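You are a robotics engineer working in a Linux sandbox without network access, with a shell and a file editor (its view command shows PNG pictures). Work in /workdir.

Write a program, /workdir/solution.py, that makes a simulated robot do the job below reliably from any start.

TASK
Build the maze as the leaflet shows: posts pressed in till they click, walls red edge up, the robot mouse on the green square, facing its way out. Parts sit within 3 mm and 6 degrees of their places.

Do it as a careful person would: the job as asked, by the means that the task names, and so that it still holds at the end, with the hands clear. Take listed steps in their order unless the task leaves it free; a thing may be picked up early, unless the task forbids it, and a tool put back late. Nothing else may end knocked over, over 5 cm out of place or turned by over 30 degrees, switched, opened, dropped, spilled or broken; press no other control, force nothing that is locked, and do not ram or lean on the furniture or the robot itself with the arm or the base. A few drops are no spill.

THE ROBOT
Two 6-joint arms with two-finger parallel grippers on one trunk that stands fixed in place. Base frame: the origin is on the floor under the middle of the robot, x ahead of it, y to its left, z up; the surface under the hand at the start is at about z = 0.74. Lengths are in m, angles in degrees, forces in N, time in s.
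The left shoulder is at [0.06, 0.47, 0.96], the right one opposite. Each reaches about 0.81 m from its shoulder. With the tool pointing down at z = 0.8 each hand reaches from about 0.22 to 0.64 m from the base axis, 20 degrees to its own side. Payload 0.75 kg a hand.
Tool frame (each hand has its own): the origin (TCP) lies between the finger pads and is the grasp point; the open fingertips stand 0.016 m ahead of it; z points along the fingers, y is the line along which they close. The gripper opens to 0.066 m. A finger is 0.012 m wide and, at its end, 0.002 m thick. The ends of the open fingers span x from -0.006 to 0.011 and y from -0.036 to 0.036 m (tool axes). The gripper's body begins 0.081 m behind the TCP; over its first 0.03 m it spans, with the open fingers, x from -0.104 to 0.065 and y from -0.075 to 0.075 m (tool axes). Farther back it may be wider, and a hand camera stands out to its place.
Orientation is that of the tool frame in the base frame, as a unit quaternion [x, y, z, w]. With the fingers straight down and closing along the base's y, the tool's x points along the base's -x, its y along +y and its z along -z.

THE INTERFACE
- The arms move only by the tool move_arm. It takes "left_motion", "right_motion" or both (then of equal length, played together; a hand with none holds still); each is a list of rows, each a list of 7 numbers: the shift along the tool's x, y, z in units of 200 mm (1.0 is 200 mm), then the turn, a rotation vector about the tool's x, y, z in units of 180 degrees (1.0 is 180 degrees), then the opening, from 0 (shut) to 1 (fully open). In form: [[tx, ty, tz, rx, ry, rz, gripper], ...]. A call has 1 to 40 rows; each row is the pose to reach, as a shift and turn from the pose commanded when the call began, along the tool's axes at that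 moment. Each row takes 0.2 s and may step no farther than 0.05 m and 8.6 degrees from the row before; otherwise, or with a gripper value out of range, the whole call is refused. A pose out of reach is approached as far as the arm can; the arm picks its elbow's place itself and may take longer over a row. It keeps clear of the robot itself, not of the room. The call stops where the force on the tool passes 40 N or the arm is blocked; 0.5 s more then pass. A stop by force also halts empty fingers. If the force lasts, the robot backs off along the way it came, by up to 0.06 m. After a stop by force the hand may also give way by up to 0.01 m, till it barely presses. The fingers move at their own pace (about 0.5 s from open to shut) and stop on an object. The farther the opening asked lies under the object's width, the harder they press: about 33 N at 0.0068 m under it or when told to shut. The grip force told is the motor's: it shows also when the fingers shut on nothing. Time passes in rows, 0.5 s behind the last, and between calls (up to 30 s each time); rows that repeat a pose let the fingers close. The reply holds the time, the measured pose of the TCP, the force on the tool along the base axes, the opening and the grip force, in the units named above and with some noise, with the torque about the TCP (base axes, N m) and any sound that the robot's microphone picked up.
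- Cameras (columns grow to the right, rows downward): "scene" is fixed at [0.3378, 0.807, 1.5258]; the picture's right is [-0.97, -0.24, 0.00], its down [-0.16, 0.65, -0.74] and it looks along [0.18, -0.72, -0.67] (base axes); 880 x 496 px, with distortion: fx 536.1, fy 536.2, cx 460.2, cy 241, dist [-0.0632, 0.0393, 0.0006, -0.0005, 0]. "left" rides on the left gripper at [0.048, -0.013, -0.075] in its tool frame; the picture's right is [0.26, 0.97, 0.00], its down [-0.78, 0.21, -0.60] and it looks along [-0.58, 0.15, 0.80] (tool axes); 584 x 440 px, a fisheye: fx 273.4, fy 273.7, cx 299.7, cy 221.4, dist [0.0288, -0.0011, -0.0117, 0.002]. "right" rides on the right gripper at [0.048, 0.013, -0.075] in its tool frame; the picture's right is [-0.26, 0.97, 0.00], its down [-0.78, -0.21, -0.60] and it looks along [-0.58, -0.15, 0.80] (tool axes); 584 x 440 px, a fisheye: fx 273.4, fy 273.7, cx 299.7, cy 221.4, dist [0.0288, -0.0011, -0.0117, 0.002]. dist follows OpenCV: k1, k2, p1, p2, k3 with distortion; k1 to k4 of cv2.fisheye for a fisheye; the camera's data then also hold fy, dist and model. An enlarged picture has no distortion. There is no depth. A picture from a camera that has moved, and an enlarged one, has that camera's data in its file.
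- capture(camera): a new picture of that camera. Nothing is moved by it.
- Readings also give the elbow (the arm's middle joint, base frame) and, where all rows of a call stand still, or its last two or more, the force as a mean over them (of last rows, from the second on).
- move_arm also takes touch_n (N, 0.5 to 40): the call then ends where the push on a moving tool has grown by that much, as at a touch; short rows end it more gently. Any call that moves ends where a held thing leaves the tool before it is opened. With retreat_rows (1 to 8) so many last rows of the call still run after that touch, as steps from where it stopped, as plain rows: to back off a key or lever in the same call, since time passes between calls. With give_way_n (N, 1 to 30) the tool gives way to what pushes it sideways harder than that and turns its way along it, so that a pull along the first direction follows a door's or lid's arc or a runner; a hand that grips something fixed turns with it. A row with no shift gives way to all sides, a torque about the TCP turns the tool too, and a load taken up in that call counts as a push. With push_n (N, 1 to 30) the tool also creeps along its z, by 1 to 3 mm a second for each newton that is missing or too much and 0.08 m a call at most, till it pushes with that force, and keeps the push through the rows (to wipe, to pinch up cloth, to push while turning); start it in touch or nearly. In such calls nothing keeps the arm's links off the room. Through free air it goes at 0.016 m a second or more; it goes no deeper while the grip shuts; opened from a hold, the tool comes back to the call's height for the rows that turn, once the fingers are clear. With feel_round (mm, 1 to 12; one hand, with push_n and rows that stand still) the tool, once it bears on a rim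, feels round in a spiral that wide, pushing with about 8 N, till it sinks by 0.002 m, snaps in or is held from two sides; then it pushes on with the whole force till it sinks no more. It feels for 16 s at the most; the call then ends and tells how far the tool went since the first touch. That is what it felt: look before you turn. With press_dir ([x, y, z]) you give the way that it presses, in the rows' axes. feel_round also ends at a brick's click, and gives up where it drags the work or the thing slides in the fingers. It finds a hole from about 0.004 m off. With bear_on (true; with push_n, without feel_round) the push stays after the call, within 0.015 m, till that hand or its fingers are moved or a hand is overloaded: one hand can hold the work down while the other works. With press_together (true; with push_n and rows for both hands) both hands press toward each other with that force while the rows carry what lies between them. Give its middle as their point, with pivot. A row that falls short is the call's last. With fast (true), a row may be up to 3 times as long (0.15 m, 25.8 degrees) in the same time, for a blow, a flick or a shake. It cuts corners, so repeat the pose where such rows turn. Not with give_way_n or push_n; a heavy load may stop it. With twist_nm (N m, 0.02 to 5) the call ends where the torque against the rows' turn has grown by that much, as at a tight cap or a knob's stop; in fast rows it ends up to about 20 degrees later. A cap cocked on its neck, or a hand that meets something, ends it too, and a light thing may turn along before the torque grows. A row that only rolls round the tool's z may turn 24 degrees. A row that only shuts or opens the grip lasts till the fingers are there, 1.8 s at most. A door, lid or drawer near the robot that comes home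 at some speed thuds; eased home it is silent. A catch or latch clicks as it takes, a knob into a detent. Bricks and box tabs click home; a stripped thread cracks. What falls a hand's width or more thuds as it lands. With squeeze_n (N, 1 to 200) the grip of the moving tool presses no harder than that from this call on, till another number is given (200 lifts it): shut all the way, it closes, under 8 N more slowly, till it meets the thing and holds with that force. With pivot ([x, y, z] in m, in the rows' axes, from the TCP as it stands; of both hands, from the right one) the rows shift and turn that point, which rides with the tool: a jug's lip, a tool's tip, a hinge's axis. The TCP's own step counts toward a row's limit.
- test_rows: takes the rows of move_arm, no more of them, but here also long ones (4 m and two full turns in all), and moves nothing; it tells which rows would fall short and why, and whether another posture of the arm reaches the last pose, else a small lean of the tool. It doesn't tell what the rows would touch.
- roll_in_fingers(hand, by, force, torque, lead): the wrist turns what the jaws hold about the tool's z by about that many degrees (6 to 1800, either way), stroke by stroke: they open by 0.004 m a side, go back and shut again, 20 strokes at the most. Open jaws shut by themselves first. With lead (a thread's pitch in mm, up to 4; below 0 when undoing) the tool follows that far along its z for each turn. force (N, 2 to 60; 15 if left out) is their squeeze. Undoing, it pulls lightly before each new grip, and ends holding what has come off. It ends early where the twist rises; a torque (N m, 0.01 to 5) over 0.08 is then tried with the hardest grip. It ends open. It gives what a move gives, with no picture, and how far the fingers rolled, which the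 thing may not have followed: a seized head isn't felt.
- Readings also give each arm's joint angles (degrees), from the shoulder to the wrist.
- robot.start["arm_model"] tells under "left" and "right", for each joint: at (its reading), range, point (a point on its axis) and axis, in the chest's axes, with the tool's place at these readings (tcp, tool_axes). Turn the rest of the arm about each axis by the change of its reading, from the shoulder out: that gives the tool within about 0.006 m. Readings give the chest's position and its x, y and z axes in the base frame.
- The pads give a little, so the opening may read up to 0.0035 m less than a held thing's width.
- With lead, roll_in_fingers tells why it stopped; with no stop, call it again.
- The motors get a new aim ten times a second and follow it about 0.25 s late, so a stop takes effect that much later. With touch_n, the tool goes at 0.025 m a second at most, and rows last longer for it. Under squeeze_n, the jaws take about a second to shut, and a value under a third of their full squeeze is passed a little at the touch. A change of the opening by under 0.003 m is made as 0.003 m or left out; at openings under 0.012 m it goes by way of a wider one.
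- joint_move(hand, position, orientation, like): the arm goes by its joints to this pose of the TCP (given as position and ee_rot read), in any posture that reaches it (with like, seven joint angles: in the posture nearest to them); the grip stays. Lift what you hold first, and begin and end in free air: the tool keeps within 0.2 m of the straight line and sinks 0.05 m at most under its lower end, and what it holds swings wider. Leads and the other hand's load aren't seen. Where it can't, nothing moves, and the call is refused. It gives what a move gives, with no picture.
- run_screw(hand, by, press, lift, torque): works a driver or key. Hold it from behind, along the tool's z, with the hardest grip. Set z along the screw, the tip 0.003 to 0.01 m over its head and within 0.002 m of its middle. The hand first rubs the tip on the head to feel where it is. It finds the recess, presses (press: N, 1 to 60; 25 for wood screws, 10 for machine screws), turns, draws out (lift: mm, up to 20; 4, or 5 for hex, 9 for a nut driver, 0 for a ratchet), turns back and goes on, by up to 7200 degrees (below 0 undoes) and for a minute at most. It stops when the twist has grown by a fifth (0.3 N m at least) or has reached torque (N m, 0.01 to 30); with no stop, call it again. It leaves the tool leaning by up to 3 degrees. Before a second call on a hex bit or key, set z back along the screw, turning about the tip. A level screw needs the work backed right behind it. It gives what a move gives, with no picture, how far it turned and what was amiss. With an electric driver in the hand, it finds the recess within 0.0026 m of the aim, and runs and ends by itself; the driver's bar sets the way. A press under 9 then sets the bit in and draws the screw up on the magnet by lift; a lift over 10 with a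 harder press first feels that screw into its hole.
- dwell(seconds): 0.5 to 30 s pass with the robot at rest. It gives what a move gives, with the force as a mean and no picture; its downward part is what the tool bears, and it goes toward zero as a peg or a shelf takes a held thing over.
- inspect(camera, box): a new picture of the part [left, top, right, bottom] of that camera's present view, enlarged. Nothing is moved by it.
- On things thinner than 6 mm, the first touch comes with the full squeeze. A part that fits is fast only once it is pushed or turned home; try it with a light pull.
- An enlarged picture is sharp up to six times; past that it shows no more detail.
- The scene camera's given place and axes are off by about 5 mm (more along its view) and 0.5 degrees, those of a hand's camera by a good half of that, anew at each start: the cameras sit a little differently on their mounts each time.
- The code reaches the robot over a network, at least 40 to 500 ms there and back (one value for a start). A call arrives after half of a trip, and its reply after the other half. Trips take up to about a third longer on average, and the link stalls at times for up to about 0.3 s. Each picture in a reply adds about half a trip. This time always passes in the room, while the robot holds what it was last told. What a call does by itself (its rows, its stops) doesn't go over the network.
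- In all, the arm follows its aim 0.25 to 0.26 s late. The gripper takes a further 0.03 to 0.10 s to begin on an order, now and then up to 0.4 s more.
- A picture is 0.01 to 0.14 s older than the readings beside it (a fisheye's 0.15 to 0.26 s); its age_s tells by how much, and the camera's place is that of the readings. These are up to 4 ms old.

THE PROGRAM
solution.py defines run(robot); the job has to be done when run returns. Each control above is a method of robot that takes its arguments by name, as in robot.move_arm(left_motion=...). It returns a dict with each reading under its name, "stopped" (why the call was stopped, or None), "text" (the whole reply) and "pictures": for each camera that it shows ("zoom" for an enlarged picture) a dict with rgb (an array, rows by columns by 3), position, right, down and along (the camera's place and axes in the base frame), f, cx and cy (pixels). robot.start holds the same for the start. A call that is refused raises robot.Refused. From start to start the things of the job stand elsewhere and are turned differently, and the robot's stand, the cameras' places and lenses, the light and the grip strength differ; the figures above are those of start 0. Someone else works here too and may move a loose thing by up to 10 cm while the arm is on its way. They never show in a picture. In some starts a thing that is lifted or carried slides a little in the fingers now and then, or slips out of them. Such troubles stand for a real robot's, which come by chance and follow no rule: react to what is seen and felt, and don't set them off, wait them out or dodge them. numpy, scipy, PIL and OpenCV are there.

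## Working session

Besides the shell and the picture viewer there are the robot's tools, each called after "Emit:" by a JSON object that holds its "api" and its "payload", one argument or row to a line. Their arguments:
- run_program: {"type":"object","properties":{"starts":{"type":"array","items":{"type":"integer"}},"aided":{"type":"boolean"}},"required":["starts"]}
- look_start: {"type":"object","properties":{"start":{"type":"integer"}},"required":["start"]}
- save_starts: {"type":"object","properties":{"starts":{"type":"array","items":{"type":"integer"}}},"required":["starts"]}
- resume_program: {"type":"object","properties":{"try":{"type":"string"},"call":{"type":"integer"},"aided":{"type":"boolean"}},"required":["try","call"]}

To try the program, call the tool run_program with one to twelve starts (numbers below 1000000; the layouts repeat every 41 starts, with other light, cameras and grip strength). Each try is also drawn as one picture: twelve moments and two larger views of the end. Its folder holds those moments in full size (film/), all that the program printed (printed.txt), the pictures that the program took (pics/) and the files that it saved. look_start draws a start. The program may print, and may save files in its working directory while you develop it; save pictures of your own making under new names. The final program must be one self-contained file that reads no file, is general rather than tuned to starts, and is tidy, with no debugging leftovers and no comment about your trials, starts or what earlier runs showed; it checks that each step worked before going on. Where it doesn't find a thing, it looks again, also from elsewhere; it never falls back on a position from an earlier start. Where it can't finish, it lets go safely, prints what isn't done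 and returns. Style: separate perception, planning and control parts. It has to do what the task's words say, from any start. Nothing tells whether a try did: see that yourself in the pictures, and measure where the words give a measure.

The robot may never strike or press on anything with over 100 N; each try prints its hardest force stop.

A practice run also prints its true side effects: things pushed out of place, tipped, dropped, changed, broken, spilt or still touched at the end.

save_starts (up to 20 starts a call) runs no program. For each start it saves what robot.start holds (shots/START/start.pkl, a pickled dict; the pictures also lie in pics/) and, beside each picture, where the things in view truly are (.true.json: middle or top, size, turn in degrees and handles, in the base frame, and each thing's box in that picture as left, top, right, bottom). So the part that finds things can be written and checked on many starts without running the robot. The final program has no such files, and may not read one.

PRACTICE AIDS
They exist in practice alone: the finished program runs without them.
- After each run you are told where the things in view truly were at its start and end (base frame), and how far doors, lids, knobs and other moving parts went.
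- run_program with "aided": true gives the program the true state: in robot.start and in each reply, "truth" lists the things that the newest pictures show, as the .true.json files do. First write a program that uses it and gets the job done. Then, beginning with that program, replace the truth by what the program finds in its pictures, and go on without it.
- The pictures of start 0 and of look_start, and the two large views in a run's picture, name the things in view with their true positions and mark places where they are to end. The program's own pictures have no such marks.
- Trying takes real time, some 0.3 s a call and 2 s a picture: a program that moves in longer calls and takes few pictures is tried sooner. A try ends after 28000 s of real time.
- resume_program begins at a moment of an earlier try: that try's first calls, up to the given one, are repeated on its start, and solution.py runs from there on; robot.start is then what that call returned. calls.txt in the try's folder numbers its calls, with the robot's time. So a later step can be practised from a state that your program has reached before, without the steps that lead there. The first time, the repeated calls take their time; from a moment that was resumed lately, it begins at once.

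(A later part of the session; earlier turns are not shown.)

```bash
cd /workdir && wc -l src/*.py && cat src/60_job.py
```

```text
   193 src/00_head.py
   231 src/10_kit.py
   229 src/20_vision.py
   330 src/25_finders.py
   141 src/30_arm.py
   367 src/40_plan.py
   297 src/50_control.py
   620 src/60_job.py
  2408 total


# ----------------------------------------------------------------------------
# The job
# ----------------------------------------------------------------------------

# Stances of the left hand, as position, heading and lean: high over the table
# in the base frame, and then all around the board.
TABLE_HEIGHT = 0.74
OVERVIEWS = [((.44, .15, 1.0), -45, 25), ((.46, .08, 1.02), -20, 10), ((.38, .2, 1.0), -10, 35),
             ((.48, .25, 1.0), -80, 30)]
CALIBRATION_STANCES = [((-.12, .12, .16), -40, 10), ((-.1, .1, .13), -5, 20), ((-.08, .1, .13), -80, 25),
                       ((-.08, .05, .12), -85, 50), ((-.04, .04, .12), -40, 50), ((-.04, .1, .12), 0, 45),
                       ((-.12, .1, .11), -20, -10), ((-.06, .14, .12), -110, 10), ((-.1, .05, .11), -45, 25)]
LOOKOUTS = [(0, 0.3), (0.15, 0.32), (0.15, -0.29), (0, -0.29), (-0.16, -0.27), (-0.16, 0.3), (-0.22, 0), (0, 0),
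            (0.05, 0.45), (0.05, -0.45), (0.08, 0.11), (0.08, -0.11), (-0.08, 0.11), (-0.08, -0.11),
            (-0.3, 0.11), (-0.3, -0.11), (-0.3, 0.32), (-0.3, -0.32), (-0.17, 0.46), (-0.17, -0.46)]
CLEARING = np.array([-0.21, 0, TABLE])


class Step:
    """One part's place in the leaflet, and the part that fills it."""

    def __init__(self, kind, where, place):
        self.kind, self.place, self.name = kind, place, f"{kind.name} {where}"
        self.part, self.route, self.done = None, None, False
        self.tries, self.drags = 0, 0

    def reopen(self):
        self.done, self.part.clicked, self.tries = False, False, 0

    def met(self, T, slack=0.0):
        """Whether a part at T sits in this place; a post may still want pressing, a hole sets its turn."""
        gap = gap6(T, self.kind.like(self.place.pose, T))
        level = abs(gap[2]) < (3.5 * MM if self.kind is POST else 2 * MM) + slack
        turn = tilt_of(T) / 1.5 if self.kind.pegged else np.linalg.norm(gap[3:])
        return level and np.linalg.norm(gap[:2]) < 1.8 * MM + slack and turn < 3.5 * DEG + slack * DEG / MM


def leaflet():
    return ([Step(POST, f"at {point}", hole(grid(*point), POST)) for point in POST_HOLES]
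            + [Step(WALL, f"from {a} to {b}", slots(wall_place(a, b))) for a, b in WALL_LINES]
            + [Step(BEACON, "on the gold square", hole(grid(*GOLD_CELL), BEACON)),
               Step(MOUSE, "on the green square", Place(pose(grid(*GREEN_CELL) - 0.5 * MM * EX), tolerance=1 * MM))])


class Builder:
    """Carries out the leaflet's steps and checks each of them."""

    def __init__(self, robot):
        self.robot, self.scene, self.steps = robot, Scene(), leaflet()
        self.hands = left, right = [Hand(robot, name) for name in ("left", "right")]
        left.other, right.other = right, left
        self.meetings = meeting_poses([(-0.16, 0, 0.1)])

    # Getting ready

    def prepare(self):
        for hand in self.hands:
            hand.jump(hand.chain.forward(hand.home)[0])
        for hand in self.hands:
            self.find_bearings(hand)
            self.calibrate(hand)
            self.park(hand)
        self.scene.fixtures.append(box((-400, 215), (-700, 700), (0, 855)).at(self.hands[0].model.base))

    def find_bearings(self, hand):
        """Look for the board from high above the table."""
        for stance in OVERVIEWS:
            hand.travel([hand.solve(hand.stance(*stance))[0]], rest=3)
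            view = hand.picture()
            fit = find_board(view, TABLE_HEIGHT)
            trace('first', fit and (fit.agree, fit.seen))  # dbg
            if fit:
                base = upright((0, 0, 0), yaw_of(fit.pose @ inv(view.told)))
                base[:3, 3] = fit.pose[:3, 3] - (base @ view.told)[:3, 3]
                hand.model.restart(base)
                hand.model.add(hand.q, fit)
                return
        raise Trouble(f"the {hand.name} hand's camera does not find the maze base")

    def calibrate(self, hand):
        """Learn the arm's errors by looking at the board from many sides."""
        for stance in 2 * CALIBRATION_STANCES:
            self.go(hand, hand.solve(hand.stance(*stance))[0], rest=3)
            whole, fit = hand.picture(), None
            for whole.pose in scattered(whole.pose, np.repeat([3 * MM, 1 * DEG], 3), 5):
                fit = better(fit, register([whole], RIM_SOLIDS, 0.02, 0.1, (16, 10, 6, 3)))
            middle = hand.picture(apply(hand.tool, PINCH))
            whole.pose = middle.pose = fit.pose
            fit = register([whole, middle], RIM_SOLIDS, 0.02, 0.1, (4, 3))
            trace('cal', fit.agree, fit.seen, gap6(fit.pose, hand.model.camera(hand.q))[:3] / MM)  # dbg
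            if fit.convinces(0.6, 150):
                hand.model.add(hand.q, fit)
            if len(hand.model.sightings) > len(CALIBRATION_STANCES):
                m = hand.model; trace('calib', m.offsets / DEG, m.values[6:9] / MM, m.values[9:12] / DEG, log6(inv(m.base))[:3] / MM, log6(inv(m.base))[3:] / DEG)  # dbg
                return
        raise Trouble(f"the {hand.name} hand's camera does not see the maze base well enough")

    # Moving about

    def load(self, hand):
        return next((part for part in self.scene.parts if part.hand is hand), None)

    def obstacles(self, hand):
        other = hand.other
        near = other.shape.solids(other.tool, other.opening) if other.model.sightings else []
        return self.scene.solids(self.load(hand)) + near

    def way(self, hand, q):
        part = self.load(hand)
        return way_there(hand, q, self.obstacles(hand), apply(part.held, part.kind.points) if part else None)

    def go(self, hand, q, rest=0):
        hand.travel(self.way(hand, q), rest=rest)

    def reach(self, hand, tool, rest=0):
        """Go to a pose, ending with an onward move."""
        q = hand.model.inverse(tool[None])[0]
        if not np.isfinite(q).all():
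            raise Trouble(f"the {hand.name} hand does not reach so far")
        q = np.clip(q, hand.low, hand.high)
        hand.travel(self.way(hand, q - ONWARD) + [q], 0.025 if self.load(hand) else 0.04, rest)

    def hover(self, hand, tool, height, rest=3):
        """Go to where the way down to a pose begins."""
        inward = -(3 * MM + SLANT * height) * hand.bearings(tool[:3, 3])[0]
        self.reach(hand, pose(inward) @ raised(tool, height), rest)

    def park(self, hand):
        if np.abs(hand.q - hand.home).max() > 10 * DEG:
            self.go(hand, hand.home)
            hand.jump(hand.chain.forward(hand.aim)[0])

    # Looking

    def look_at(self, point, distance, eyes=()):
        """A free hand's view of the point, from another side than from the eyes."""
        for hand in sorted(self.hands, key=lambda hand: -hand.side * point[1]):
            if not self.load(hand):
                if not self.load(hand.other):
                    self.park(hand.other)
                q = way_to_see(hand, point, distance, self.obstacles(hand), eyes)
                if q is not None:
                    hand.opening = FULL_OPENING
                    self.go(hand, q, rest=3)
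                    view = hand.picture(point)
                    self.orient(hand, view)
                    return view
        return None

    def survey(self):
        """Look over the table until every part is accounted for, first where a lost one was last."""
        last = [tuple(part.pose[:2, 3]) for part in self.scene.missing() if part.pose is not None]
        spots = sorted(2 * last + LOOKOUTS, key=lambda spot: min((math.dist(spot, p) for p in last), default=0))
        eyes = {spot: [] for spot in spots}
        for number, spot in enumerate(3 * spots):
            if not self.scene.missing():
                return
            for hand in filter(self.load, self.hands):
                self.park(hand)
            point = np.r_[spot, 0.0]
            view = self.look_at(point, 0.26, eyes[spot])
            trace('survey', np.array(spot) / MM, view is not None)  # dbg
            if view:
                eyes[spot].append(view.eye)
                placed_parts = [step.part for step in self.steps if step.done]
                self.scene.recheck(view, [part for part in self.scene.parts if last and part not in placed_parts])
                self.scene.discover(view, point)
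                for part in self.scene.missing():
                    if part.pose is not None or number >= 2 * len(spots):
                        any(self.scrutinise(part, T, [view]) for T in suspects(part.kind, view, point, self.scene.solids()))
        if self.scene.missing():
            raise Hopeless(f"a {self.scene.missing()[0].kind.name} is nowhere to be seen")

    def scrutinise(self, part, T, views):
        """Look from several sides for a part near T, and note where it is.  Returns whether it is there."""
        kind, solids = part.kind, self.scene.solids(part)
        part.lose()
        while len(views) < 4:
            view = self.look_at(apply(T, kind.middle), 0.24, [view.eye for view in views])
            if not view:
                break
            views = views + [view]
            if len(views) < 2:
                continue
            fit, sureness = pin_down(kind, views, T, solids)
            T = fit.pose
            keep('pin', ([vdump(v) for v in views], kind.name, T, [s.corners for s in solids]))  # dbg
            trace('scrutinise', kind.name, len(views), fit.agree, fit.seen, 'sure', sureness, T[:3, 3] / MM, credible(kind, fit, views, solids, 0.66), true_gap(self.robot, kind, T))  # dbg
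            if credible(kind, fit, views, solids, 0.66) and (sureness > 0.3 or len(views) == 4):
                self.scene.enter(part, T)
                part.certain = True
                return True
            if not fit.convinces(0.5):
                break
        return False

    def orient(self, hand, view):
        """Correct where the hand is by the board's edges in its picture."""
        fit = register([view], self.scene.solids(), 1.5 * MM, 0.4 * DEG, (8, 5, 3))
        self.note = ('board', fit.agree, fit.seen, gap6(fit.pose, view.pose)[:3] / MM)  # dbg
        if fit.convinces(0.5, 40):
            hand.model.add(hand.q, fit)
            view.pose = hand.model.camera(hand.q)

    def locate(self, hand, part, spread):
        """See anew where a part is that the hand is about to take."""
        kind = part.kind
        view = hand.picture(apply(part.pose, kind.middle), 140 if kind is WALL else 90)
        if part.hand:
            view.blinds += part.hand.shape.solids(inv(view.pose) @ part.hand.tool, part.hand.width)
        fit = refit_part(kind, view, part.pose, spread, self.scene.solids(part))
        keep('locate', (vdump(view), kind.name, part.pose, fit.pose))  # dbg
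        trace('locate', kind.name, fit.agree, fit.seen, fit.pose[:3, 3] / MM, 'moved', gap6(fit.pose, part.pose) / [MM, MM, MM, DEG, DEG, DEG], true_gap(self.robot, kind, fit.pose))  # dbg
        if fit.convinces():
            part.pose = fit.pose
        return fit.convinces()

    def examine(self, hand, part, twice=False):
        """See how the part sits in the fingers, and where the hand is over the board.

        The hand's own camera judges depth badly, so the other one may look too.
        """
        if hand.width < 0.5 * part.width:
            raise Trouble(f"the {part.kind.name} has slipped out of the {hand.name} hand")
        guesses, width = [part.held], hand.width + 1 * MM
        if part.kind is POST and abs(width - part.width) > 1.3 * MM:
            guesses, part.width = rolled(part.held, width), width
            part.held = guesses[0]
        view = hand.picture((apply(hand.tool, PINCH) + apply(hand.tool @ part.held, np.zeros(3))) / 2)
        fit = held_part(part.kind, view, hand.model.mount, guesses)
        keep('held', (vdump(view), part.kind.name, hand.tool @ part.held, hand.tool @ fit.pose))  # dbg
        slip = gap6(fit.pose, part.held) / [MM, MM, MM, DEG, DEG, DEG]  # dbg
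        if fit.convinces():
            part.held = fit.pose
        self.orient(hand, view)
        part.pose = hand.tool @ part.held
        trace('examine', fit.agree, fit.seen, 'slip', slip, *self.note, 'at', part.pose[:3, 3] / MM, true_gap(self.robot, part.kind, part.pose))  # dbg
        middle = apply(part.pose, part.kind.middle)
        side = self.look_at(middle, 0.2, [view.eye, middle + EZ]) if twice else None
        if side:
            side.blinds += hand.shape.solids(inv(side.pose) @ hand.tool, hand.width)
            both = held_in_both(part.kind, view, side, [part.pose, hand.tool @ guesses[0]], self.scene.solids(part))
            keep('both', (vdump(view), vdump(side), part.kind.name, part.pose, hand.tool @ guesses[0], both.pose, [s.corners for s in self.scene.solids(part)]))  # dbg
            trace('both', both.agree, both.seen, 'moved', gap6(both.pose, part.pose) / [MM, MM, MM, DEG, DEG, DEG], *self.note, 'from', unit(side.eye - middle), true_gap(self.robot, part.kind, both.pose))  # dbg
            self.park(hand.other)
            if both.convinces(0.55):
                part.pose, part.held = both.pose, inv(hand.tool) @ both.pose
                return True
        return fit.convinces()

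    def check(self, hand, part):
        """See where a part that was let go has come to rest."""
        kind = part.kind
        view = hand.picture(apply(part.pose, kind.middle), 140)
        self.orient(hand, view)
        solids = self.scene.solids(part)
        fit = fit_part(kind, view, scattered(part.pose, 0.3 * RESTING, 8), RESTING, solids, 4 * MM)
        if not fit.convinces(0.8):
            fit = better(fit, refit_part(kind, view, part.pose, ASKEW, solids))
        keep('check', (vdump(view), kind.name, part.pose, fit.pose))  # dbg
        trace('check', kind.name, fit.agree, fit.seen, fit.pose[:3, 3] / MM, 'moved', gap6(fit.pose, part.pose) / [MM, MM, MM, DEG, DEG, DEG], true_gap(self.robot, kind, fit.pose))  # dbg
        if fit.convinces(0.5) and apart(fit.pose, part.pose)[0] < 4 * MM and colour_evidence(kind, view, fit.pose, solids) > -0.12:
            part.pose, part.certain = fit.pose, False
        elif not self.scrutinise(part, part.pose, []):
            raise Trouble(f"the {kind.name} is not where it was put")

    # Handling

    def take(self, hand, part, tool, opening, grasp, width):
        """Pick up a part that stands or lies somewhere."""
        self.park(hand.other)
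        hand.opening = opening
        expected, planned = part.pose, inv(part.pose) @ tool
        top = apply(part.pose, part.kind.points)[:, 2].max()
        height = top + 20 * MM + abs(tool[2, 1]) * opening / 2 - apply(tool, PINCH)[2]
        self.hover(hand, tool, height)
        if not self.locate(hand, part, RESTING):
            part.lose()
            raise Trouble(f"the {part.kind.name} is no longer there")
        if (apart(part.pose, expected) > [9 * MM, 9 * DEG]).any():
< truncated lines 293-329 >
... - stop[2, 3]
        mouth = end + depth * axis
        out, side, _ = hand.bearings(mouth)
        self.park(hand.other)
        before, unseen, bias = part.held, 0, np.zeros(3)
        for attempt, aside in enumerate(np.array([0, 0, 1, -1, 0, 2, -2]) * MM):
            self.hover(hand, pose(depth * axis - 3 * MM * out) @ stop @ inv(part.held), 15 * MM)
            seen = self.examine(hand, part, twice=not part.kind.pegged or unseen > 0)
            unseen += not seen
            if unseen > 3:
                self.lay_down(hand, part)
                raise Trouble(f"what the {hand.name} hand holds does not look like a {part.kind.name}")
            if (apart(part.held, before) > [4 * MM, 5 * DEG]).any():
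                raise Trouble(f"the {part.kind.name} has slid in the fingers")
            trace(' twist', gap6(stop, part.pose)[3:] / DEG)  # dbg
            if not seen or apart(stop, part.pose)[1] > 2 * DEG:
                continue
            point = apply(part.held, foot)
            if place.entry:
                hand.descend(point, mouth - 3 * MM * out + aside * side + 1 * MM * EZ, 0.7 * MM)
                if hand.feel_in(point, mouth + aside * side) and hand.sink(point, end[2], 8 * MM) < 4 * MM:
                    break
            else:
                hand.descend(point, mouth - bias + 1 * MM * EZ, 0.6 * MM)
                miss = (apply(hand.tool, point) - mouth) * [1, 1, 0]
                if np.linalg.norm(miss) < place.tolerance * (1 + 0.15 * attempt):
                    break
                bias += 0.6 * miss
            hand.draw(point, np.arange(5 * MM, mouth[2] + 9 * MM - apply(hand.tool, point)[2], 7 * MM))
        else:
            raise Trouble(f"the {part.kind.name} does not go in")
        hand.grip(opening)
        trace('release')  # dbg
        part.hand, part.pose = None, part.kind.like(place.pose, stop)
        part.clicked = "snap" in hand.sounds and part.kind is POST
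        hand.draw(PINCH, [12 * MM])
        hand.glide(raised(hand.tool, 30 * MM), rest=3)
        self.check(hand, part)

    def press(self, part, strongest):
        """Press on a part's top with the shut fingertips, harder and harder until it clicks."""
        top = apply(part.pose, HEIGHT * EZ)
        hand, tool = way_to_press(self.hands, top, self.scene.solids(part))
        self.park(hand.other)
        hand.opening = 0.0
        self.hover(hand, tool, 15 * MM, rest=1)
        hand.descend(FINGERTIP, top + 1.5 * MM * EZ, 1 * MM)
        hand.sink(FINGERTIP, top[2] - 1.5 * MM, 3 * MM)
        q = hand.q
        trace(' touch', (apply(hand.tool, FINGERTIP) - top) / MM, hand.force)  # dbg
        for force in range(6, strongest + 1, 5):
            if "snap" in hand.sounds or hand.force[2] > 32:
                break
            hand.push(FINGERTIP, -force * EZ, q)
            trace(' push', force, (apply(hand.tool, FINGERTIP) - top) / MM, hand.force, hand.sounds)  # dbg
        part.clicked = "snap" in hand.sounds
        hand.push(FINGERTIP, -1 * EZ, q)
        hand.glide(raised(hand.tool, 30 * MM), rest=0 if part.clicked else 3)
        if not part.clicked:
            self.check(hand, part)

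    def drag(self, part, hand, tool, shift):
        """Pull a part that is hard to get at into the open, with the shut fingertips on its top."""
        top = apply(tool, FINGERTIP)
        trace('== DRAG', part.kind.name, top / MM, shift / MM, describe(hand, tool))  # dbg
        self.park(hand.other)
        hand.opening = 0.0
        self.hover(hand, tool, HOVER)
        self.orient(hand, hand.picture(top))
        hand.descend(FINGERTIP, top + 1.5 * MM * EZ, 1.5 * MM)
        hand.sink(FINGERTIP, top[2] - 2 * MM, 3 * MM)
        trace(' touch', (apply(hand.tool, FINGERTIP) - top) / MM, hand.force)  # dbg
        hand.glide(pose(shift) @ hand.tool, 0.006, 1, hand.lead(FINGERTIP, -4 * EZ, hand.q))
        trace(' dragged', (apply(hand.tool, FINGERTIP) - top) / MM, hand.force)  # dbg
        part.pose = pose((apply(hand.tool, FINGERTIP) - top) * [1, 1, 0]) @ part.pose
        hand.glide(raised(hand.tool, HOVER))
        part.lose()

    def hand_over(self, giver, part, T, grasp, width):
        taker = giver.other
        self.park(taker)
        self.reach(giver, T @ inv(part.held), rest=3)
        before = part.held
        if not self.examine(giver, part) or (apart(part.held, before) > [4 * MM, 5 * DEG]).any():
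            raise Trouble(f"the {part.kind.name} has slid in the fingers")
        taker.opening = width + 2 * GAP
        self.reach(taker, part.pose @ grasp @ pose(-HOVER * EZ), rest=3)
        if not self.locate(taker, part, ASKEW):
            raise Trouble(f"the {taker.name} hand does not see the {part.kind.name}")
        tool = part.pose @ grasp
        if apart(tool, taker.tool)[1] > 2.5 * DEG:
            self.reach(taker, tool @ pose(-HOVER * EZ))
        opening = part.width + 2 * GAP
        try:
            for back, across in ((25 * MM, 2 * MM), (12 * MM, 1.5 * MM), (0, 1.2 * MM)):
                taker.settle(PINCH, apply(tool, PINCH) - back * tool[:3, 2], across + 0.1 * back)
            self.clasp(taker, part, grasp, width)
            giver.grip(opening)
        finally:
            empty = part.hand.other
            empty.glide(empty.tool @ pose(-HOVER * EZ))
        self.park(giver)
        self.examine(taker, part)

    def recover(self):
        """After a trouble, note what has slipped away and lift the hands clear."""
        reply = self.robot.dwell(seconds=1)
        for hand in self.hands:
            hand.read(reply)
            part = self.load(hand)
            if part and hand.width < 0.5 * part.width:
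                part.lose()
            if apply(hand.tool, PINCH)[2] < HEIGHT + 15 * MM:
                with contextlib.suppress(Trouble):
                    if hand.draw(PINCH, [6 * MM, 14 * MM]) < 2 * MM and self.load(hand):
                        self.abandon(hand, part)
                    hand.glide(raised(hand.tool, 40 * MM))

    def lay_down(self, hand, part):
        """Lay a part down in front of the board, just as it is held."""
        self.park(hand.other)
        points = np.vstack([apply(hand.tool @ part.held, part.kind.points), apply(hand.tool, hand.shape.points)])
        tool = pose(CLEARING + 3 * MM * EZ - points[points[:, 2].argmin()]) @ hand.tool
        self.hover(hand, tool, HOVER)
        with contextlib.suppress(Trouble):
            hand.descend(PINCH, apply(tool, PINCH), 2 * MM)
        hand.grip(min(part.width + 2 * GAP, FULL_OPENING))
        part.lose()
        hand.glide(raised(hand.tool, 60 * MM))

    def let_go(self):
        """Lay down whatever is still held and clear the hands."""
        for hand in self.hands:
            if self.load(hand):
                self.lay_down(hand, self.load(hand))
        for hand in self.hands:
            self.park(hand)

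    # The leaflet's steps

    def relays(self, step):
        """Where the step's part may be set down on its way."""
        if step.kind is POST:
            return [other.place for other in self.steps if other.kind is POST and not other.part and other is not step]
        if step.kind is BEACON:
            return []
        return [Place(upright(CLEARING, yaw * DEG)) for yaw in range(0, 360 // len(step.kind.twins), 15)]

    def seated(self, part):
        """Whether a part stands in a hole or a slot."""
        return (part.kind.pegged and tilt_of(part.pose) < 10 * DEG
                or any(step.kind is WALL is part.kind and step.met(part.pose, 4 * MM) for step in self.steps))

    def fetch(self, step):
        """Choose a part for the step, a hand and a grasp, and pick the part up."""
        kind, taken = step.kind, [other.part for other in self.steps]
        step.route = Route(self.hands, kind, step.place, self.relays(step), self.meetings, self.scene.solids(step.part))
        spares = [step.part] if step.part else [p for p in self.scene.parts if p.kind is kind and p not in taken]
        pairs = [(hand, spare) for spare in spares for hand in self.hands]
        choices = [(hand, ways_to_take(hand, kind, spare.pose, self.scene.solids(spare),
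                                       (0,) if self.seated(spare) else SKEWS)) for hand, spare in pairs]
        for (_, spare), (_, options) in zip(pairs, choices):
            options.shun(spare.misgrasps)
        cost, n, k = step.route.pick(choices)
        (hand, part), options = pairs[n], choices[n][1]
        cost = options.costs[k] if np.isfinite(cost) else np.inf
        step.part, step.route.solids = part, self.scene.solids(part)
        if cost > (12 if part.certain else 40) + 6 * step.drags and not self.seated(part):
            drag_cost, *way = way_to_drag(self.hands, kind, part.pose, step.route.solids)
            if drag_cost + 3 < cost and step.drags < 6:
                step.drags += 1
                self.drag(part, *way)
                return
        if not np.isfinite(cost):
            raise Hopeless(f"no hand gets at the {kind.name}")
        part.pose = options.parts[k]
        trace('== TAKE', kind.name, part.pose[:3, 3] / MM, describe(hand, options.tools[k]), apply(kind.grasps[k], PINCH) / MM, 'skew', np.linalg.norm(gap6(options.tools[k], part.pose @ kind.grasps[k])[3:]) / DEG, 'cost', options.costs[k])  # dbg
        self.take(hand, part, options.tools[k], options.openings[k], kind.grasps[k], kind.widths[k])
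        checkpoint(self, 'taken')  # dbg

    def carry(self, step):
        """Take the part that is held one leg further: to its place, a relay or the other hand."""
        part = step.part
        hand, grasp = part.hand, inv(part.held)
        cost, place, stop, opening = step.route.put(hand, grasp, part.width)
        for depth, limit in ((1, 2 * HANDOVER_COST), (2, np.inf)):
            if cost >= limit:
                other_cost, T, new, width = step.route.handover(hand, grasp, part.width, depth, cost)
                if other_cost < cost:
                    trace('== HANDOVER', other_cost, describe(hand, T @ grasp), describe(hand.other, T @ new))  # dbg
                    self.hand_over(hand, part, T, new, width)
                    return
        if np.isfinite(cost):
            trace('== PUT', part.kind.name, 'goal' if place is step.place else 'relay', stop[:3, 3] / MM, describe(hand, stop @ grasp), 'cost', cost)  # dbg
            self.put(hand, part, place, stop, opening)
        else:
            self.lay_down(hand, part)

    def advance(self, step):
        """Do the next thing that the step needs."""
        self.survey()
        part = step.part
        if not part:
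            self.fetch(step)
        elif part.hand:
            self.carry(step)
        elif part.clicked:
            # A post that has clicked stays, even if it was only set down on its way.
            filled = min(self.steps, key=lambda other: apart(other.place.pose, part.pose)[0])
            step.part, filled.part, filled.done = None, part, True
        elif not step.met(part.pose, 0.3 * MM * step.tries):
            nearly = step.met(part.pose, 4 * MM)
            if nearly and not part.certain:
                self.scrutinise(part, part.pose, [])
            else:
                step.tries += nearly and step.tries < 3
                self.fetch(step)
        elif step.kind is POST and step.tries < 3:
            step.tries += 1
            self.press(part, 36)
        else:
            step.done = True

    def attempt(self, name, action, *arguments):
        """Do something, and recover if it ends in a trouble.  Returns whether it went smoothly."""
        try:
            action(*arguments)
            return True
        except Trouble as trouble:
            trace('TROUBLE', trouble)  # dbg
            print(f"{name}: {trouble}")
            self.recover()
            checkpoint(self, 'recovered')  # dbg
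            return False

    def popped(self):
        """Whether a post was heard popping out; the step of the nearest one is then reopened."""
        posts = [step for step in self.steps if step.kind is POST and step.done]
        pullers = [hand for hand in self.hands if posts and "pop" in hand.sounds]
        for hand in pullers:
            step = min(posts, key=lambda step: apart(step.place.pose, hand.tool)[0])
            step.part.lose()
            step.reopen()
        return bool(pullers)

    def install(self, step):
        """Work at the step, with a limit to moves and to troubles.  Returns whether the next may follow."""
        troubles = 0
        for _ in range(30):
            for hand in self.hands:
                hand.sounds = ""
            troubles += not self.attempt(step.name, self.advance, step)
            if self.popped() or troubles > 5:
                break
            if step.done:
                checkpoint(self, 'built')  # dbg
                return True
        return False

    def review(self):
        """Look over what is built, and reopen the steps whose parts are not in place."""
        self.let_go()
        self.survey()
        unseen = [step for step in self.steps if step.done]
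        while unseen:
            step = unseen[0]
            view = self.look_at(step.place.pose[:3, 3] + HEIGHT * EZ, 0.2)
            if not view:
                raise Hopeless(f"no hand gets a view of the {step.name}")
            for other in list(unseen):
                part, solids = other.part, self.scene.solids(other.part)
                fit = fit_part(part.kind, view, scattered(part.pose, 0.2 * RESTING, 4), RESTING, solids, 3 * MM)
                trace('review', other.name, fit.agree, fit.seen, gap6(fit.pose, other.kind.like(other.place.pose, fit.pose)) / [MM, MM, MM, DEG, DEG, DEG])  # dbg
                if credible(part.kind, fit, [view], solids, 0.62) and other.met(fit.pose, 0.9 * MM):
                    unseen.remove(other)
            if step in unseen:
                unseen.remove(step)
                if not (self.scrutinise(step.part, step.part.pose, [view]) and step.met(step.part.pose, 0.9 * MM)):
                    step.reopen()

    def build(self):
        """Take the open steps in order; review the maze at the end and whenever a step goes badly."""
        for _ in range(10):
            all(self.install(step) for step in self.steps if not step.done)
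            if self.attempt("review", self.review) and all(step.done for step in self.steps):
                return


def run(robot):
    builder = Builder(robot)
    try:
        builder.prepare()
        checkpoint(builder, 'prepared')  # dbg
        builder.build()
    except (Trouble, Hopeless, robot.Refused) as reason:
        print(f"Giving up: {reason}")
    try:
        builder.let_go()
    except (Trouble, robot.Refused) as reason:
        print(f"The hands could not be cleared: {reason}")
    undone = [step.name for step in builder.steps if not step.done]
    print("Not done: " + ", ".join(undone) if undone else "The maze is built.")
```

```bash
cd /workdir && cat src/50_control.py
```

```text
# ----------------------------------------------------------------------------
# Control
# ----------------------------------------------------------------------------

FULL_OPENING = 66 * MM
ONWARD = np.array([0, 1, -1.5, 0, 0.5, 0]) * DEG
SLANT = 0.15
CUBE = np.array(list(itertools.product(np.linspace(-1, 1, 17), repeat=3)))


class Friction:
    """A joint moves only once its aim leads it by its sag plus or minus its drag.

    Both grow with the weight's lever.  Each turn of the tool leaves the motors'
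    aims a little off; that offset is learnt anew from the moves that follow.
    """

    SAG = np.array([0, 2.4, 1.85, 2.5, 1.2, 0]) * DEG
    DRAG = np.array([0.3, 0, 0.42, 0.2, 0.18, 0.2]) * DEG
    LOAD_DRAG = np.array([0, 1.35, 0, 0, 0, 0]) * DEG
    LEEWAY = np.array([0.7, 2.5, 2.5, 2.5, 2.5, 2.5]) * DEG
    STIFFNESS = np.array([1.4, 4.4, 4.0, 0.4, 1.5, 0.3]) / DEG

    def __init__(self, chain):
        self.chain, self.offset = chain, np.zeros(6)

    def band(self, q, fine=True):
        """Sag and drag in a posture."""
        levers = self.chain.forward(q)[1][2]
        return self.SAG * levers + fine * self.offset, self.DRAG + self.LOAD_DRAG * np.abs(levers)

    def follow(self, q, aims, fine=True):
        sag, drag = self.band(q, fine)
        return np.clip(q, aims - sag - drag, aims - sag + drag)

    def learn(self, before, aims, after, turned):
        q = before
        for aim in aims:
            q = self.follow(q, aim, not turned)
        if turned:
            self.offset = np.r_[0.5 * self.offset[0], (q - after)[1:]]
            return
        sag, drag = self.band(after)
        lead, step = aims[-1] - after - sag, after - before
        edge = np.where(np.abs(step) > 0.4 * drag, np.sign(step) * drag, np.clip(lead, -drag, drag))
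        self.offset = np.clip(self.offset + 0.6 * (lead - edge), -self.LEEWAY, self.LEEWAY)


class Hand:
    """One arm with its gripper and camera, steered joint by joint."""

    def __init__(self, robot, name):
        start = robot.start
        self.robot, self.name = robot, name
        self.side = 1 if name == "left" else -1
        chest = pose(start["chest position"], orthonormal(start["chest axes"]))
        self.chain = Chain(start["arm_model"][name], chest)
        self.low = self.chain.low + np.array([5, 5, 20, 8, 113, 8]) * DEG
        self.high = self.chain.high - np.array([5, 1, 10, 8, 6, 8]) * DEG
        self.read(start)
        picture = start["pictures"][name]
        self.lens, self.picture_size = Lens(picture), np.array(picture["rgb"].shape[1::-1])
        self.model = Calibration(self.chain, inv(self.told) @ View(picture).told)
        self.friction, self.shape = Friction(self.chain), Shape(self.side)
        self.home = np.array([10, -5, 105, 0, 70, 0]) * DEG
        self.other, self.sounds = None, ""
        self.opening = FULL_OPENING
        self.aim = self.q.copy()

    def read(self, reply):
        def value(key):
            return reply[f"{self.name}_{key}"]

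        self.readings = list(value("joint angles"))
        self.told = pose(value("position"), Rotation.from_quat(value("ee_rot")).as_matrix())
        self.q = self.chain.angles(self.told, np.radians(self.readings)[JOINTS], 0.06 * DEG)
        self.width = value("grip_width")
        self.force = np.array(reply.get(f"{self.name}_mean force", value("force")))

    @property
    def tool(self):
        return self.model.tool(self.q)

    def stance(self, position, heading, lean):
        """A pose of the left hand, in metres and degrees, or its mirror image for the right."""
        return tool_pose(np.array(position) * [1, self.side, 1], self.side * heading * DEG, lean * DEG)

    def solve(self, goal, near=None):
        return self.model.solve(goal, self.q if near is None else near, self.low, self.high)

    def jump(self, T):
        """Go to a pose in the base frame; this also fixes what the arm is told."""
        self.read(self.robot.joint_move(hand=self.name, position=T[:3, 3].tolist(), like=self.readings,
                                        orientation=Rotation.from_matrix(T[:3, :3]).as_quat().tolist()))
        self.aim = self.q.copy()
        for _ in range(4):
            F, J = self.chain.forward(self.aim)
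            self.aim += np.linalg.solve(J, gap6(T, F))

    def resume(self, lift):
        """After a stop, which makes both arms forget what they were told, tell this one anew."""
        self.aim = self.q.copy()
        with contextlib.suppress(self.robot.Refused):
            self.jump(raised(self.told, lift))

    def play(self, aims, pace=0.04, rest=0, free=True):
        """Lead the joints through the aims, in rows of at most pace metres."""
        steps, q = [], self.aim
        for aim in aims:
            aim = np.clip(aim, self.low - 6 * DEG, self.high + 0.9 * DEG)
            count = 1
            while True:
                path = np.linspace(q, aim, count + 1)
                poses = [self.chain.forward(p)[0] for p in path]
                gaps = np.array([gap6(a, b) for a, b in zip(poses, poses[1:])])
                excess = max(np.linalg.norm(gaps[:, :3], axis=1).max() / pace,
                             np.linalg.norm(gaps[:, 3:], axis=1).max() / min(8.3 * DEG, pace / 0.2))
                if excess <= 1:
                    break
                count = max(count + 1, int(count * excess))
            steps += list(path[1:])
            q = aim
        steps += steps[-1:] * rest
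        for first in range(0, len(steps), 40):
            batch, before = steps[first:first + 40], self.q
            command = self.chain.forward(self.aim)[0]
            rows = [np.r_[log6(inv(command) @ self.chain.forward(aim)[0]) / np.repeat([0.2, np.pi], 3),
                          self.opening / FULL_OPENING].tolist() for aim in batch]
            reply = self.robot.move_arm(**{f"{self.name}_motion": rows})
            self.read(reply)
            self.aim = batch[-1]
            keep('move', (self.name, before, self.q, np.array(batch), np.array(self.friction.band(self.q)), self.force, free, self.friction.offset.copy(), rows[-1], self.width))  # dbg
            self.sounds += str(reply.get("heard") or "")
            if reply["stopped"] or "out of reach" in reply["text"]:
                self.other.read(reply)
                self.resume(15 * MM)
                self.other.resume(10 * MM)
                raise Trouble(f"the {self.name} arm was held up: {reply['stopped'] or 'out of reach'}")
            if free:
                self.friction.learn(before, batch, self.q, np.abs(np.array(rows)[:, 3:6]).max() > 3e-4)

    def travel(self, path, pace=0.04, rest=0, lead=None):
        """Go through joint positions without looking at the result; a lead makes the tool press."""
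        aims, q = [], self.q
        for goal in path:
            sag, drag = self.friction.band(goal, False)
            aims.append(goal + sag + drag * np.tanh((goal - q) / (0.3 * DEG)))
            q = goal
        self.play(aims if lead is None else aims + lead, pace, rest, lead is None)

    def shifted(self, step):
        """The aims after the first three joints' step, with the tool's turn kept."""
        command, aim = self.chain.forward(self.aim)[0], self.aim + np.r_[step, 0, 0, 0]
        for _ in range(3):
            F, J = self.chain.forward(aim)
            aim[3:] += np.linalg.solve(J[3:, 3:], gap6(command, F)[3:])
        return aim

    def bearings(self, point):
        """Axes at a point: away from the shoulder, sideways and up."""
        out = unit((point - apply(self.model.base, self.chain.points[1])) * [1, 1, 0])
        return np.array([out, np.cross(EZ, out), EZ])

    def steer(self, point, goal, onward=False, free=True):
        """Shift the command, without turning it, so that a point on the tool comes to the goal.

        Onward, shoulder and elbow keep to the way that takes the hand out and
        down: they have no slack to take up, so the point goes straight.
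        """
        T, J = self.model.forward(self.q)
        here = apply(T, point)
        effect = J[:3] + np.cross(J[3:].T, here - T[:3, 3]).T
        K = self.chain.forward(self.aim)[1]
        linked = np.vstack([np.eye(3), -np.linalg.solve(K[3:, 3:], K[3:, :3])])
        sag, drag = self.friction.band(self.q)
        weights = self.bearings(here).T * [0.6, 1, 0.5]
        best, span = np.zeros(3), 2.5 * DEG + 6 * np.linalg.norm(goal - here)
        for _ in range(4):
            trials = best + span * CUBE
            aims = self.aim + trials @ linked.T
            ends = self.friction.follow(self.q, aims)
            misses = (here + (ends - self.q) @ effect.T - goal) @ weights
            slack = 0.5 * onward * (drag - np.sign(ONWARD) * (aims - ends - sag))[:, 1:3]
            best = trials[(np.hstack([misses, slack, 0.03 * trials]) ** 2).sum(1).argmin()]
            span /= 4
        self.play([self.shifted(best)], rest=int(np.abs(best).max() > 1.5 * DEG), free=free)

    def grip(self, opening):
        self.opening = opening
        self.play([self.aim], rest=1, free=False)

    def miss(self, point, goal):
        """Where a point on the tool is, seen from the goal: outward, sideways and up."""
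        return self.bearings(goal) @ (apply(self.tool, point) - goal)

    def settle(self, point, goal, tolerance, tries=6):
        """Steer until a point on the tool is near enough to the goal."""
        for _ in range(tries):
            trace('   miss', self.miss(point, goal) / MM)  # dbg
            if np.linalg.norm(self.miss(point, goal)) < tolerance:
                return
            self.steer(point, goal)

    def descend(self, point, goal, tolerance):
        """Bring a point on the tool down to the goal, slanting onward all the way."""
        axes = self.bearings(goal)
        out, _, height = self.miss(point, goal)
        trace('   from', self.miss(point, goal) / MM)  # dbg
        if out > 0.5 * MM:
            height = max(height, 12 * MM)
            self.steer(point, goal + [-3 * MM - SLANT * height, 0, height + 3 * MM] @ axes)
            trace('   back', self.miss(point, goal) / MM)  # dbg
        while height > 0:
            height = max(0.5 * height - 1.5 * MM, 0)
            self.steer(point, goal + [-SLANT * height, 0, height] @ axes, True)
            trace('   down', height / MM, self.miss(point, goal) / MM)  # dbg
            if self.miss(point, goal)[2] > height + 7.5 * MM:
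                raise Trouble(f"the {self.name} hand has met something on its way down")
        for _ in range(3):
            out, side, height = self.miss(point, goal)
            if abs(side) < tolerance and out > -1.5 * MM and height < 1.5 * MM:
                break
            self.steer(point, goal + [max(out, 0), 0, min(height, 0)] @ axes, True)
            trace('   fix', self.miss(point, goal) / MM)  # dbg

    def feel_in(self, point, mouth):
        """Drag a point outward over the mouth of a hole, bearing lightly, till it drops in."""
        axes = self.bearings(mouth)
        target, before = np.array([-2 * MM, 0]), self.miss(point, mouth)[2]
        for _ in range(12):
            self.steer(point, mouth + np.r_[target, min(before, 0) - 2.5 * MM] @ axes, True, free=False)
            miss = self.miss(point, mouth)
            trace('   feel', target / MM, miss / MM, axes @ self.force)  # dbg
            if miss[2] < -2.8 * MM:
                return True
            sinking = miss[2] < min(before, 0) - 0.5 * MM
            target = miss[:2] if sinking else np.array([max(target[0], miss[0] - 0.5 * MM) + 1 * MM, 0])
            before = miss[2]
            if target[0] > 3.5 * MM:
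                break
        return False

    def sink(self, point, level, stride):
        """Lower a guided point straight down to a level.  Returns how far above it that ends."""
        stalls, here = 0, apply(self.tool, point)
        while here[2] > level + 0.7 * MM and stalls < 3:
            before = here[2]
            self.steer(point, np.r_[here[:2], max(here[2] - stride, level) - stalls * 3 * MM], True, free=False)
            here = apply(self.tool, point)
            stalls += here[2] > before - 0.7 * MM
            trace('   sink', (here - [0, 0, level]) / MM, self.force)  # dbg
            if here[2] < level + 2 * MM and stalls:
                break
        return here[2] - level

    def draw(self, point, heights):
        """Lift a guided point straight up, in steps.  Returns how far it rose."""
        start = apply(self.tool, point)
        for height in heights:
            self.steer(point, start + height * EZ, free=False)
            trace('   draw', self.miss(point, start) / MM, self.force)  # dbg
        return self.miss(point, start)[2]

    def glide(self, goal, pace=0.02, rest=0, lead=None):
        """Move the tool to the goal along a straight line."""
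        start, q, path = self.tool, self.q, []
        gap = gap6(goal, start)
        count = 1 + int(max(np.linalg.norm(gap[:3]) / pace, np.linalg.norm(gap[3:]) / 0.1))
        for share in np.arange(1, count + 1) / count:
            q = self.solve(nudged(start, share * gap), q)[0]
            path.append(q)
        self.travel(path, pace, rest, lead)

    def lead(self, point, force, q):
        """How far the joints' aims must lie beyond q for a point on the tool to press with the force."""
        T, J = self.model.forward(q)
        return force @ (J[:3] + np.cross(J[3:].T, T[:3, :3] @ point).T) / Friction.STIFFNESS

    def push(self, point, force, q):
        lead, (sag, drag) = self.lead(point, force, q), self.friction.band(q)
        self.play([q + sag + lead + drag * np.tanh(3 * lead / drag)], 0.01, 1, False)

    def picture(self, point=None, half=150):
        """A picture from this hand's camera, enlarged around the point if one is given."""
        if point is None:
            view = View(self.robot.capture(camera=self.name)["pictures"][self.name])
        else:
            centre = self.lens.project(apply(inv(self.model.camera(self.q)), point)[None])[0]
            centre = np.clip(centre, half, self.picture_size - half)
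            window = [int(v) for v in np.r_[centre - half, centre + half]]
            view = View(self.robot.inspect(camera=self.name, box=window)["pictures"]["zoom"])
        self.q = self.chain.angles(view.told @ inv(self.model.told_mount), self.q, 0.03 * DEG)
        view.pose = self.model.camera(self.q)
        view.blinds = self.shape.solids(inv(self.model.mount), self.width)[:2]
        return view
```

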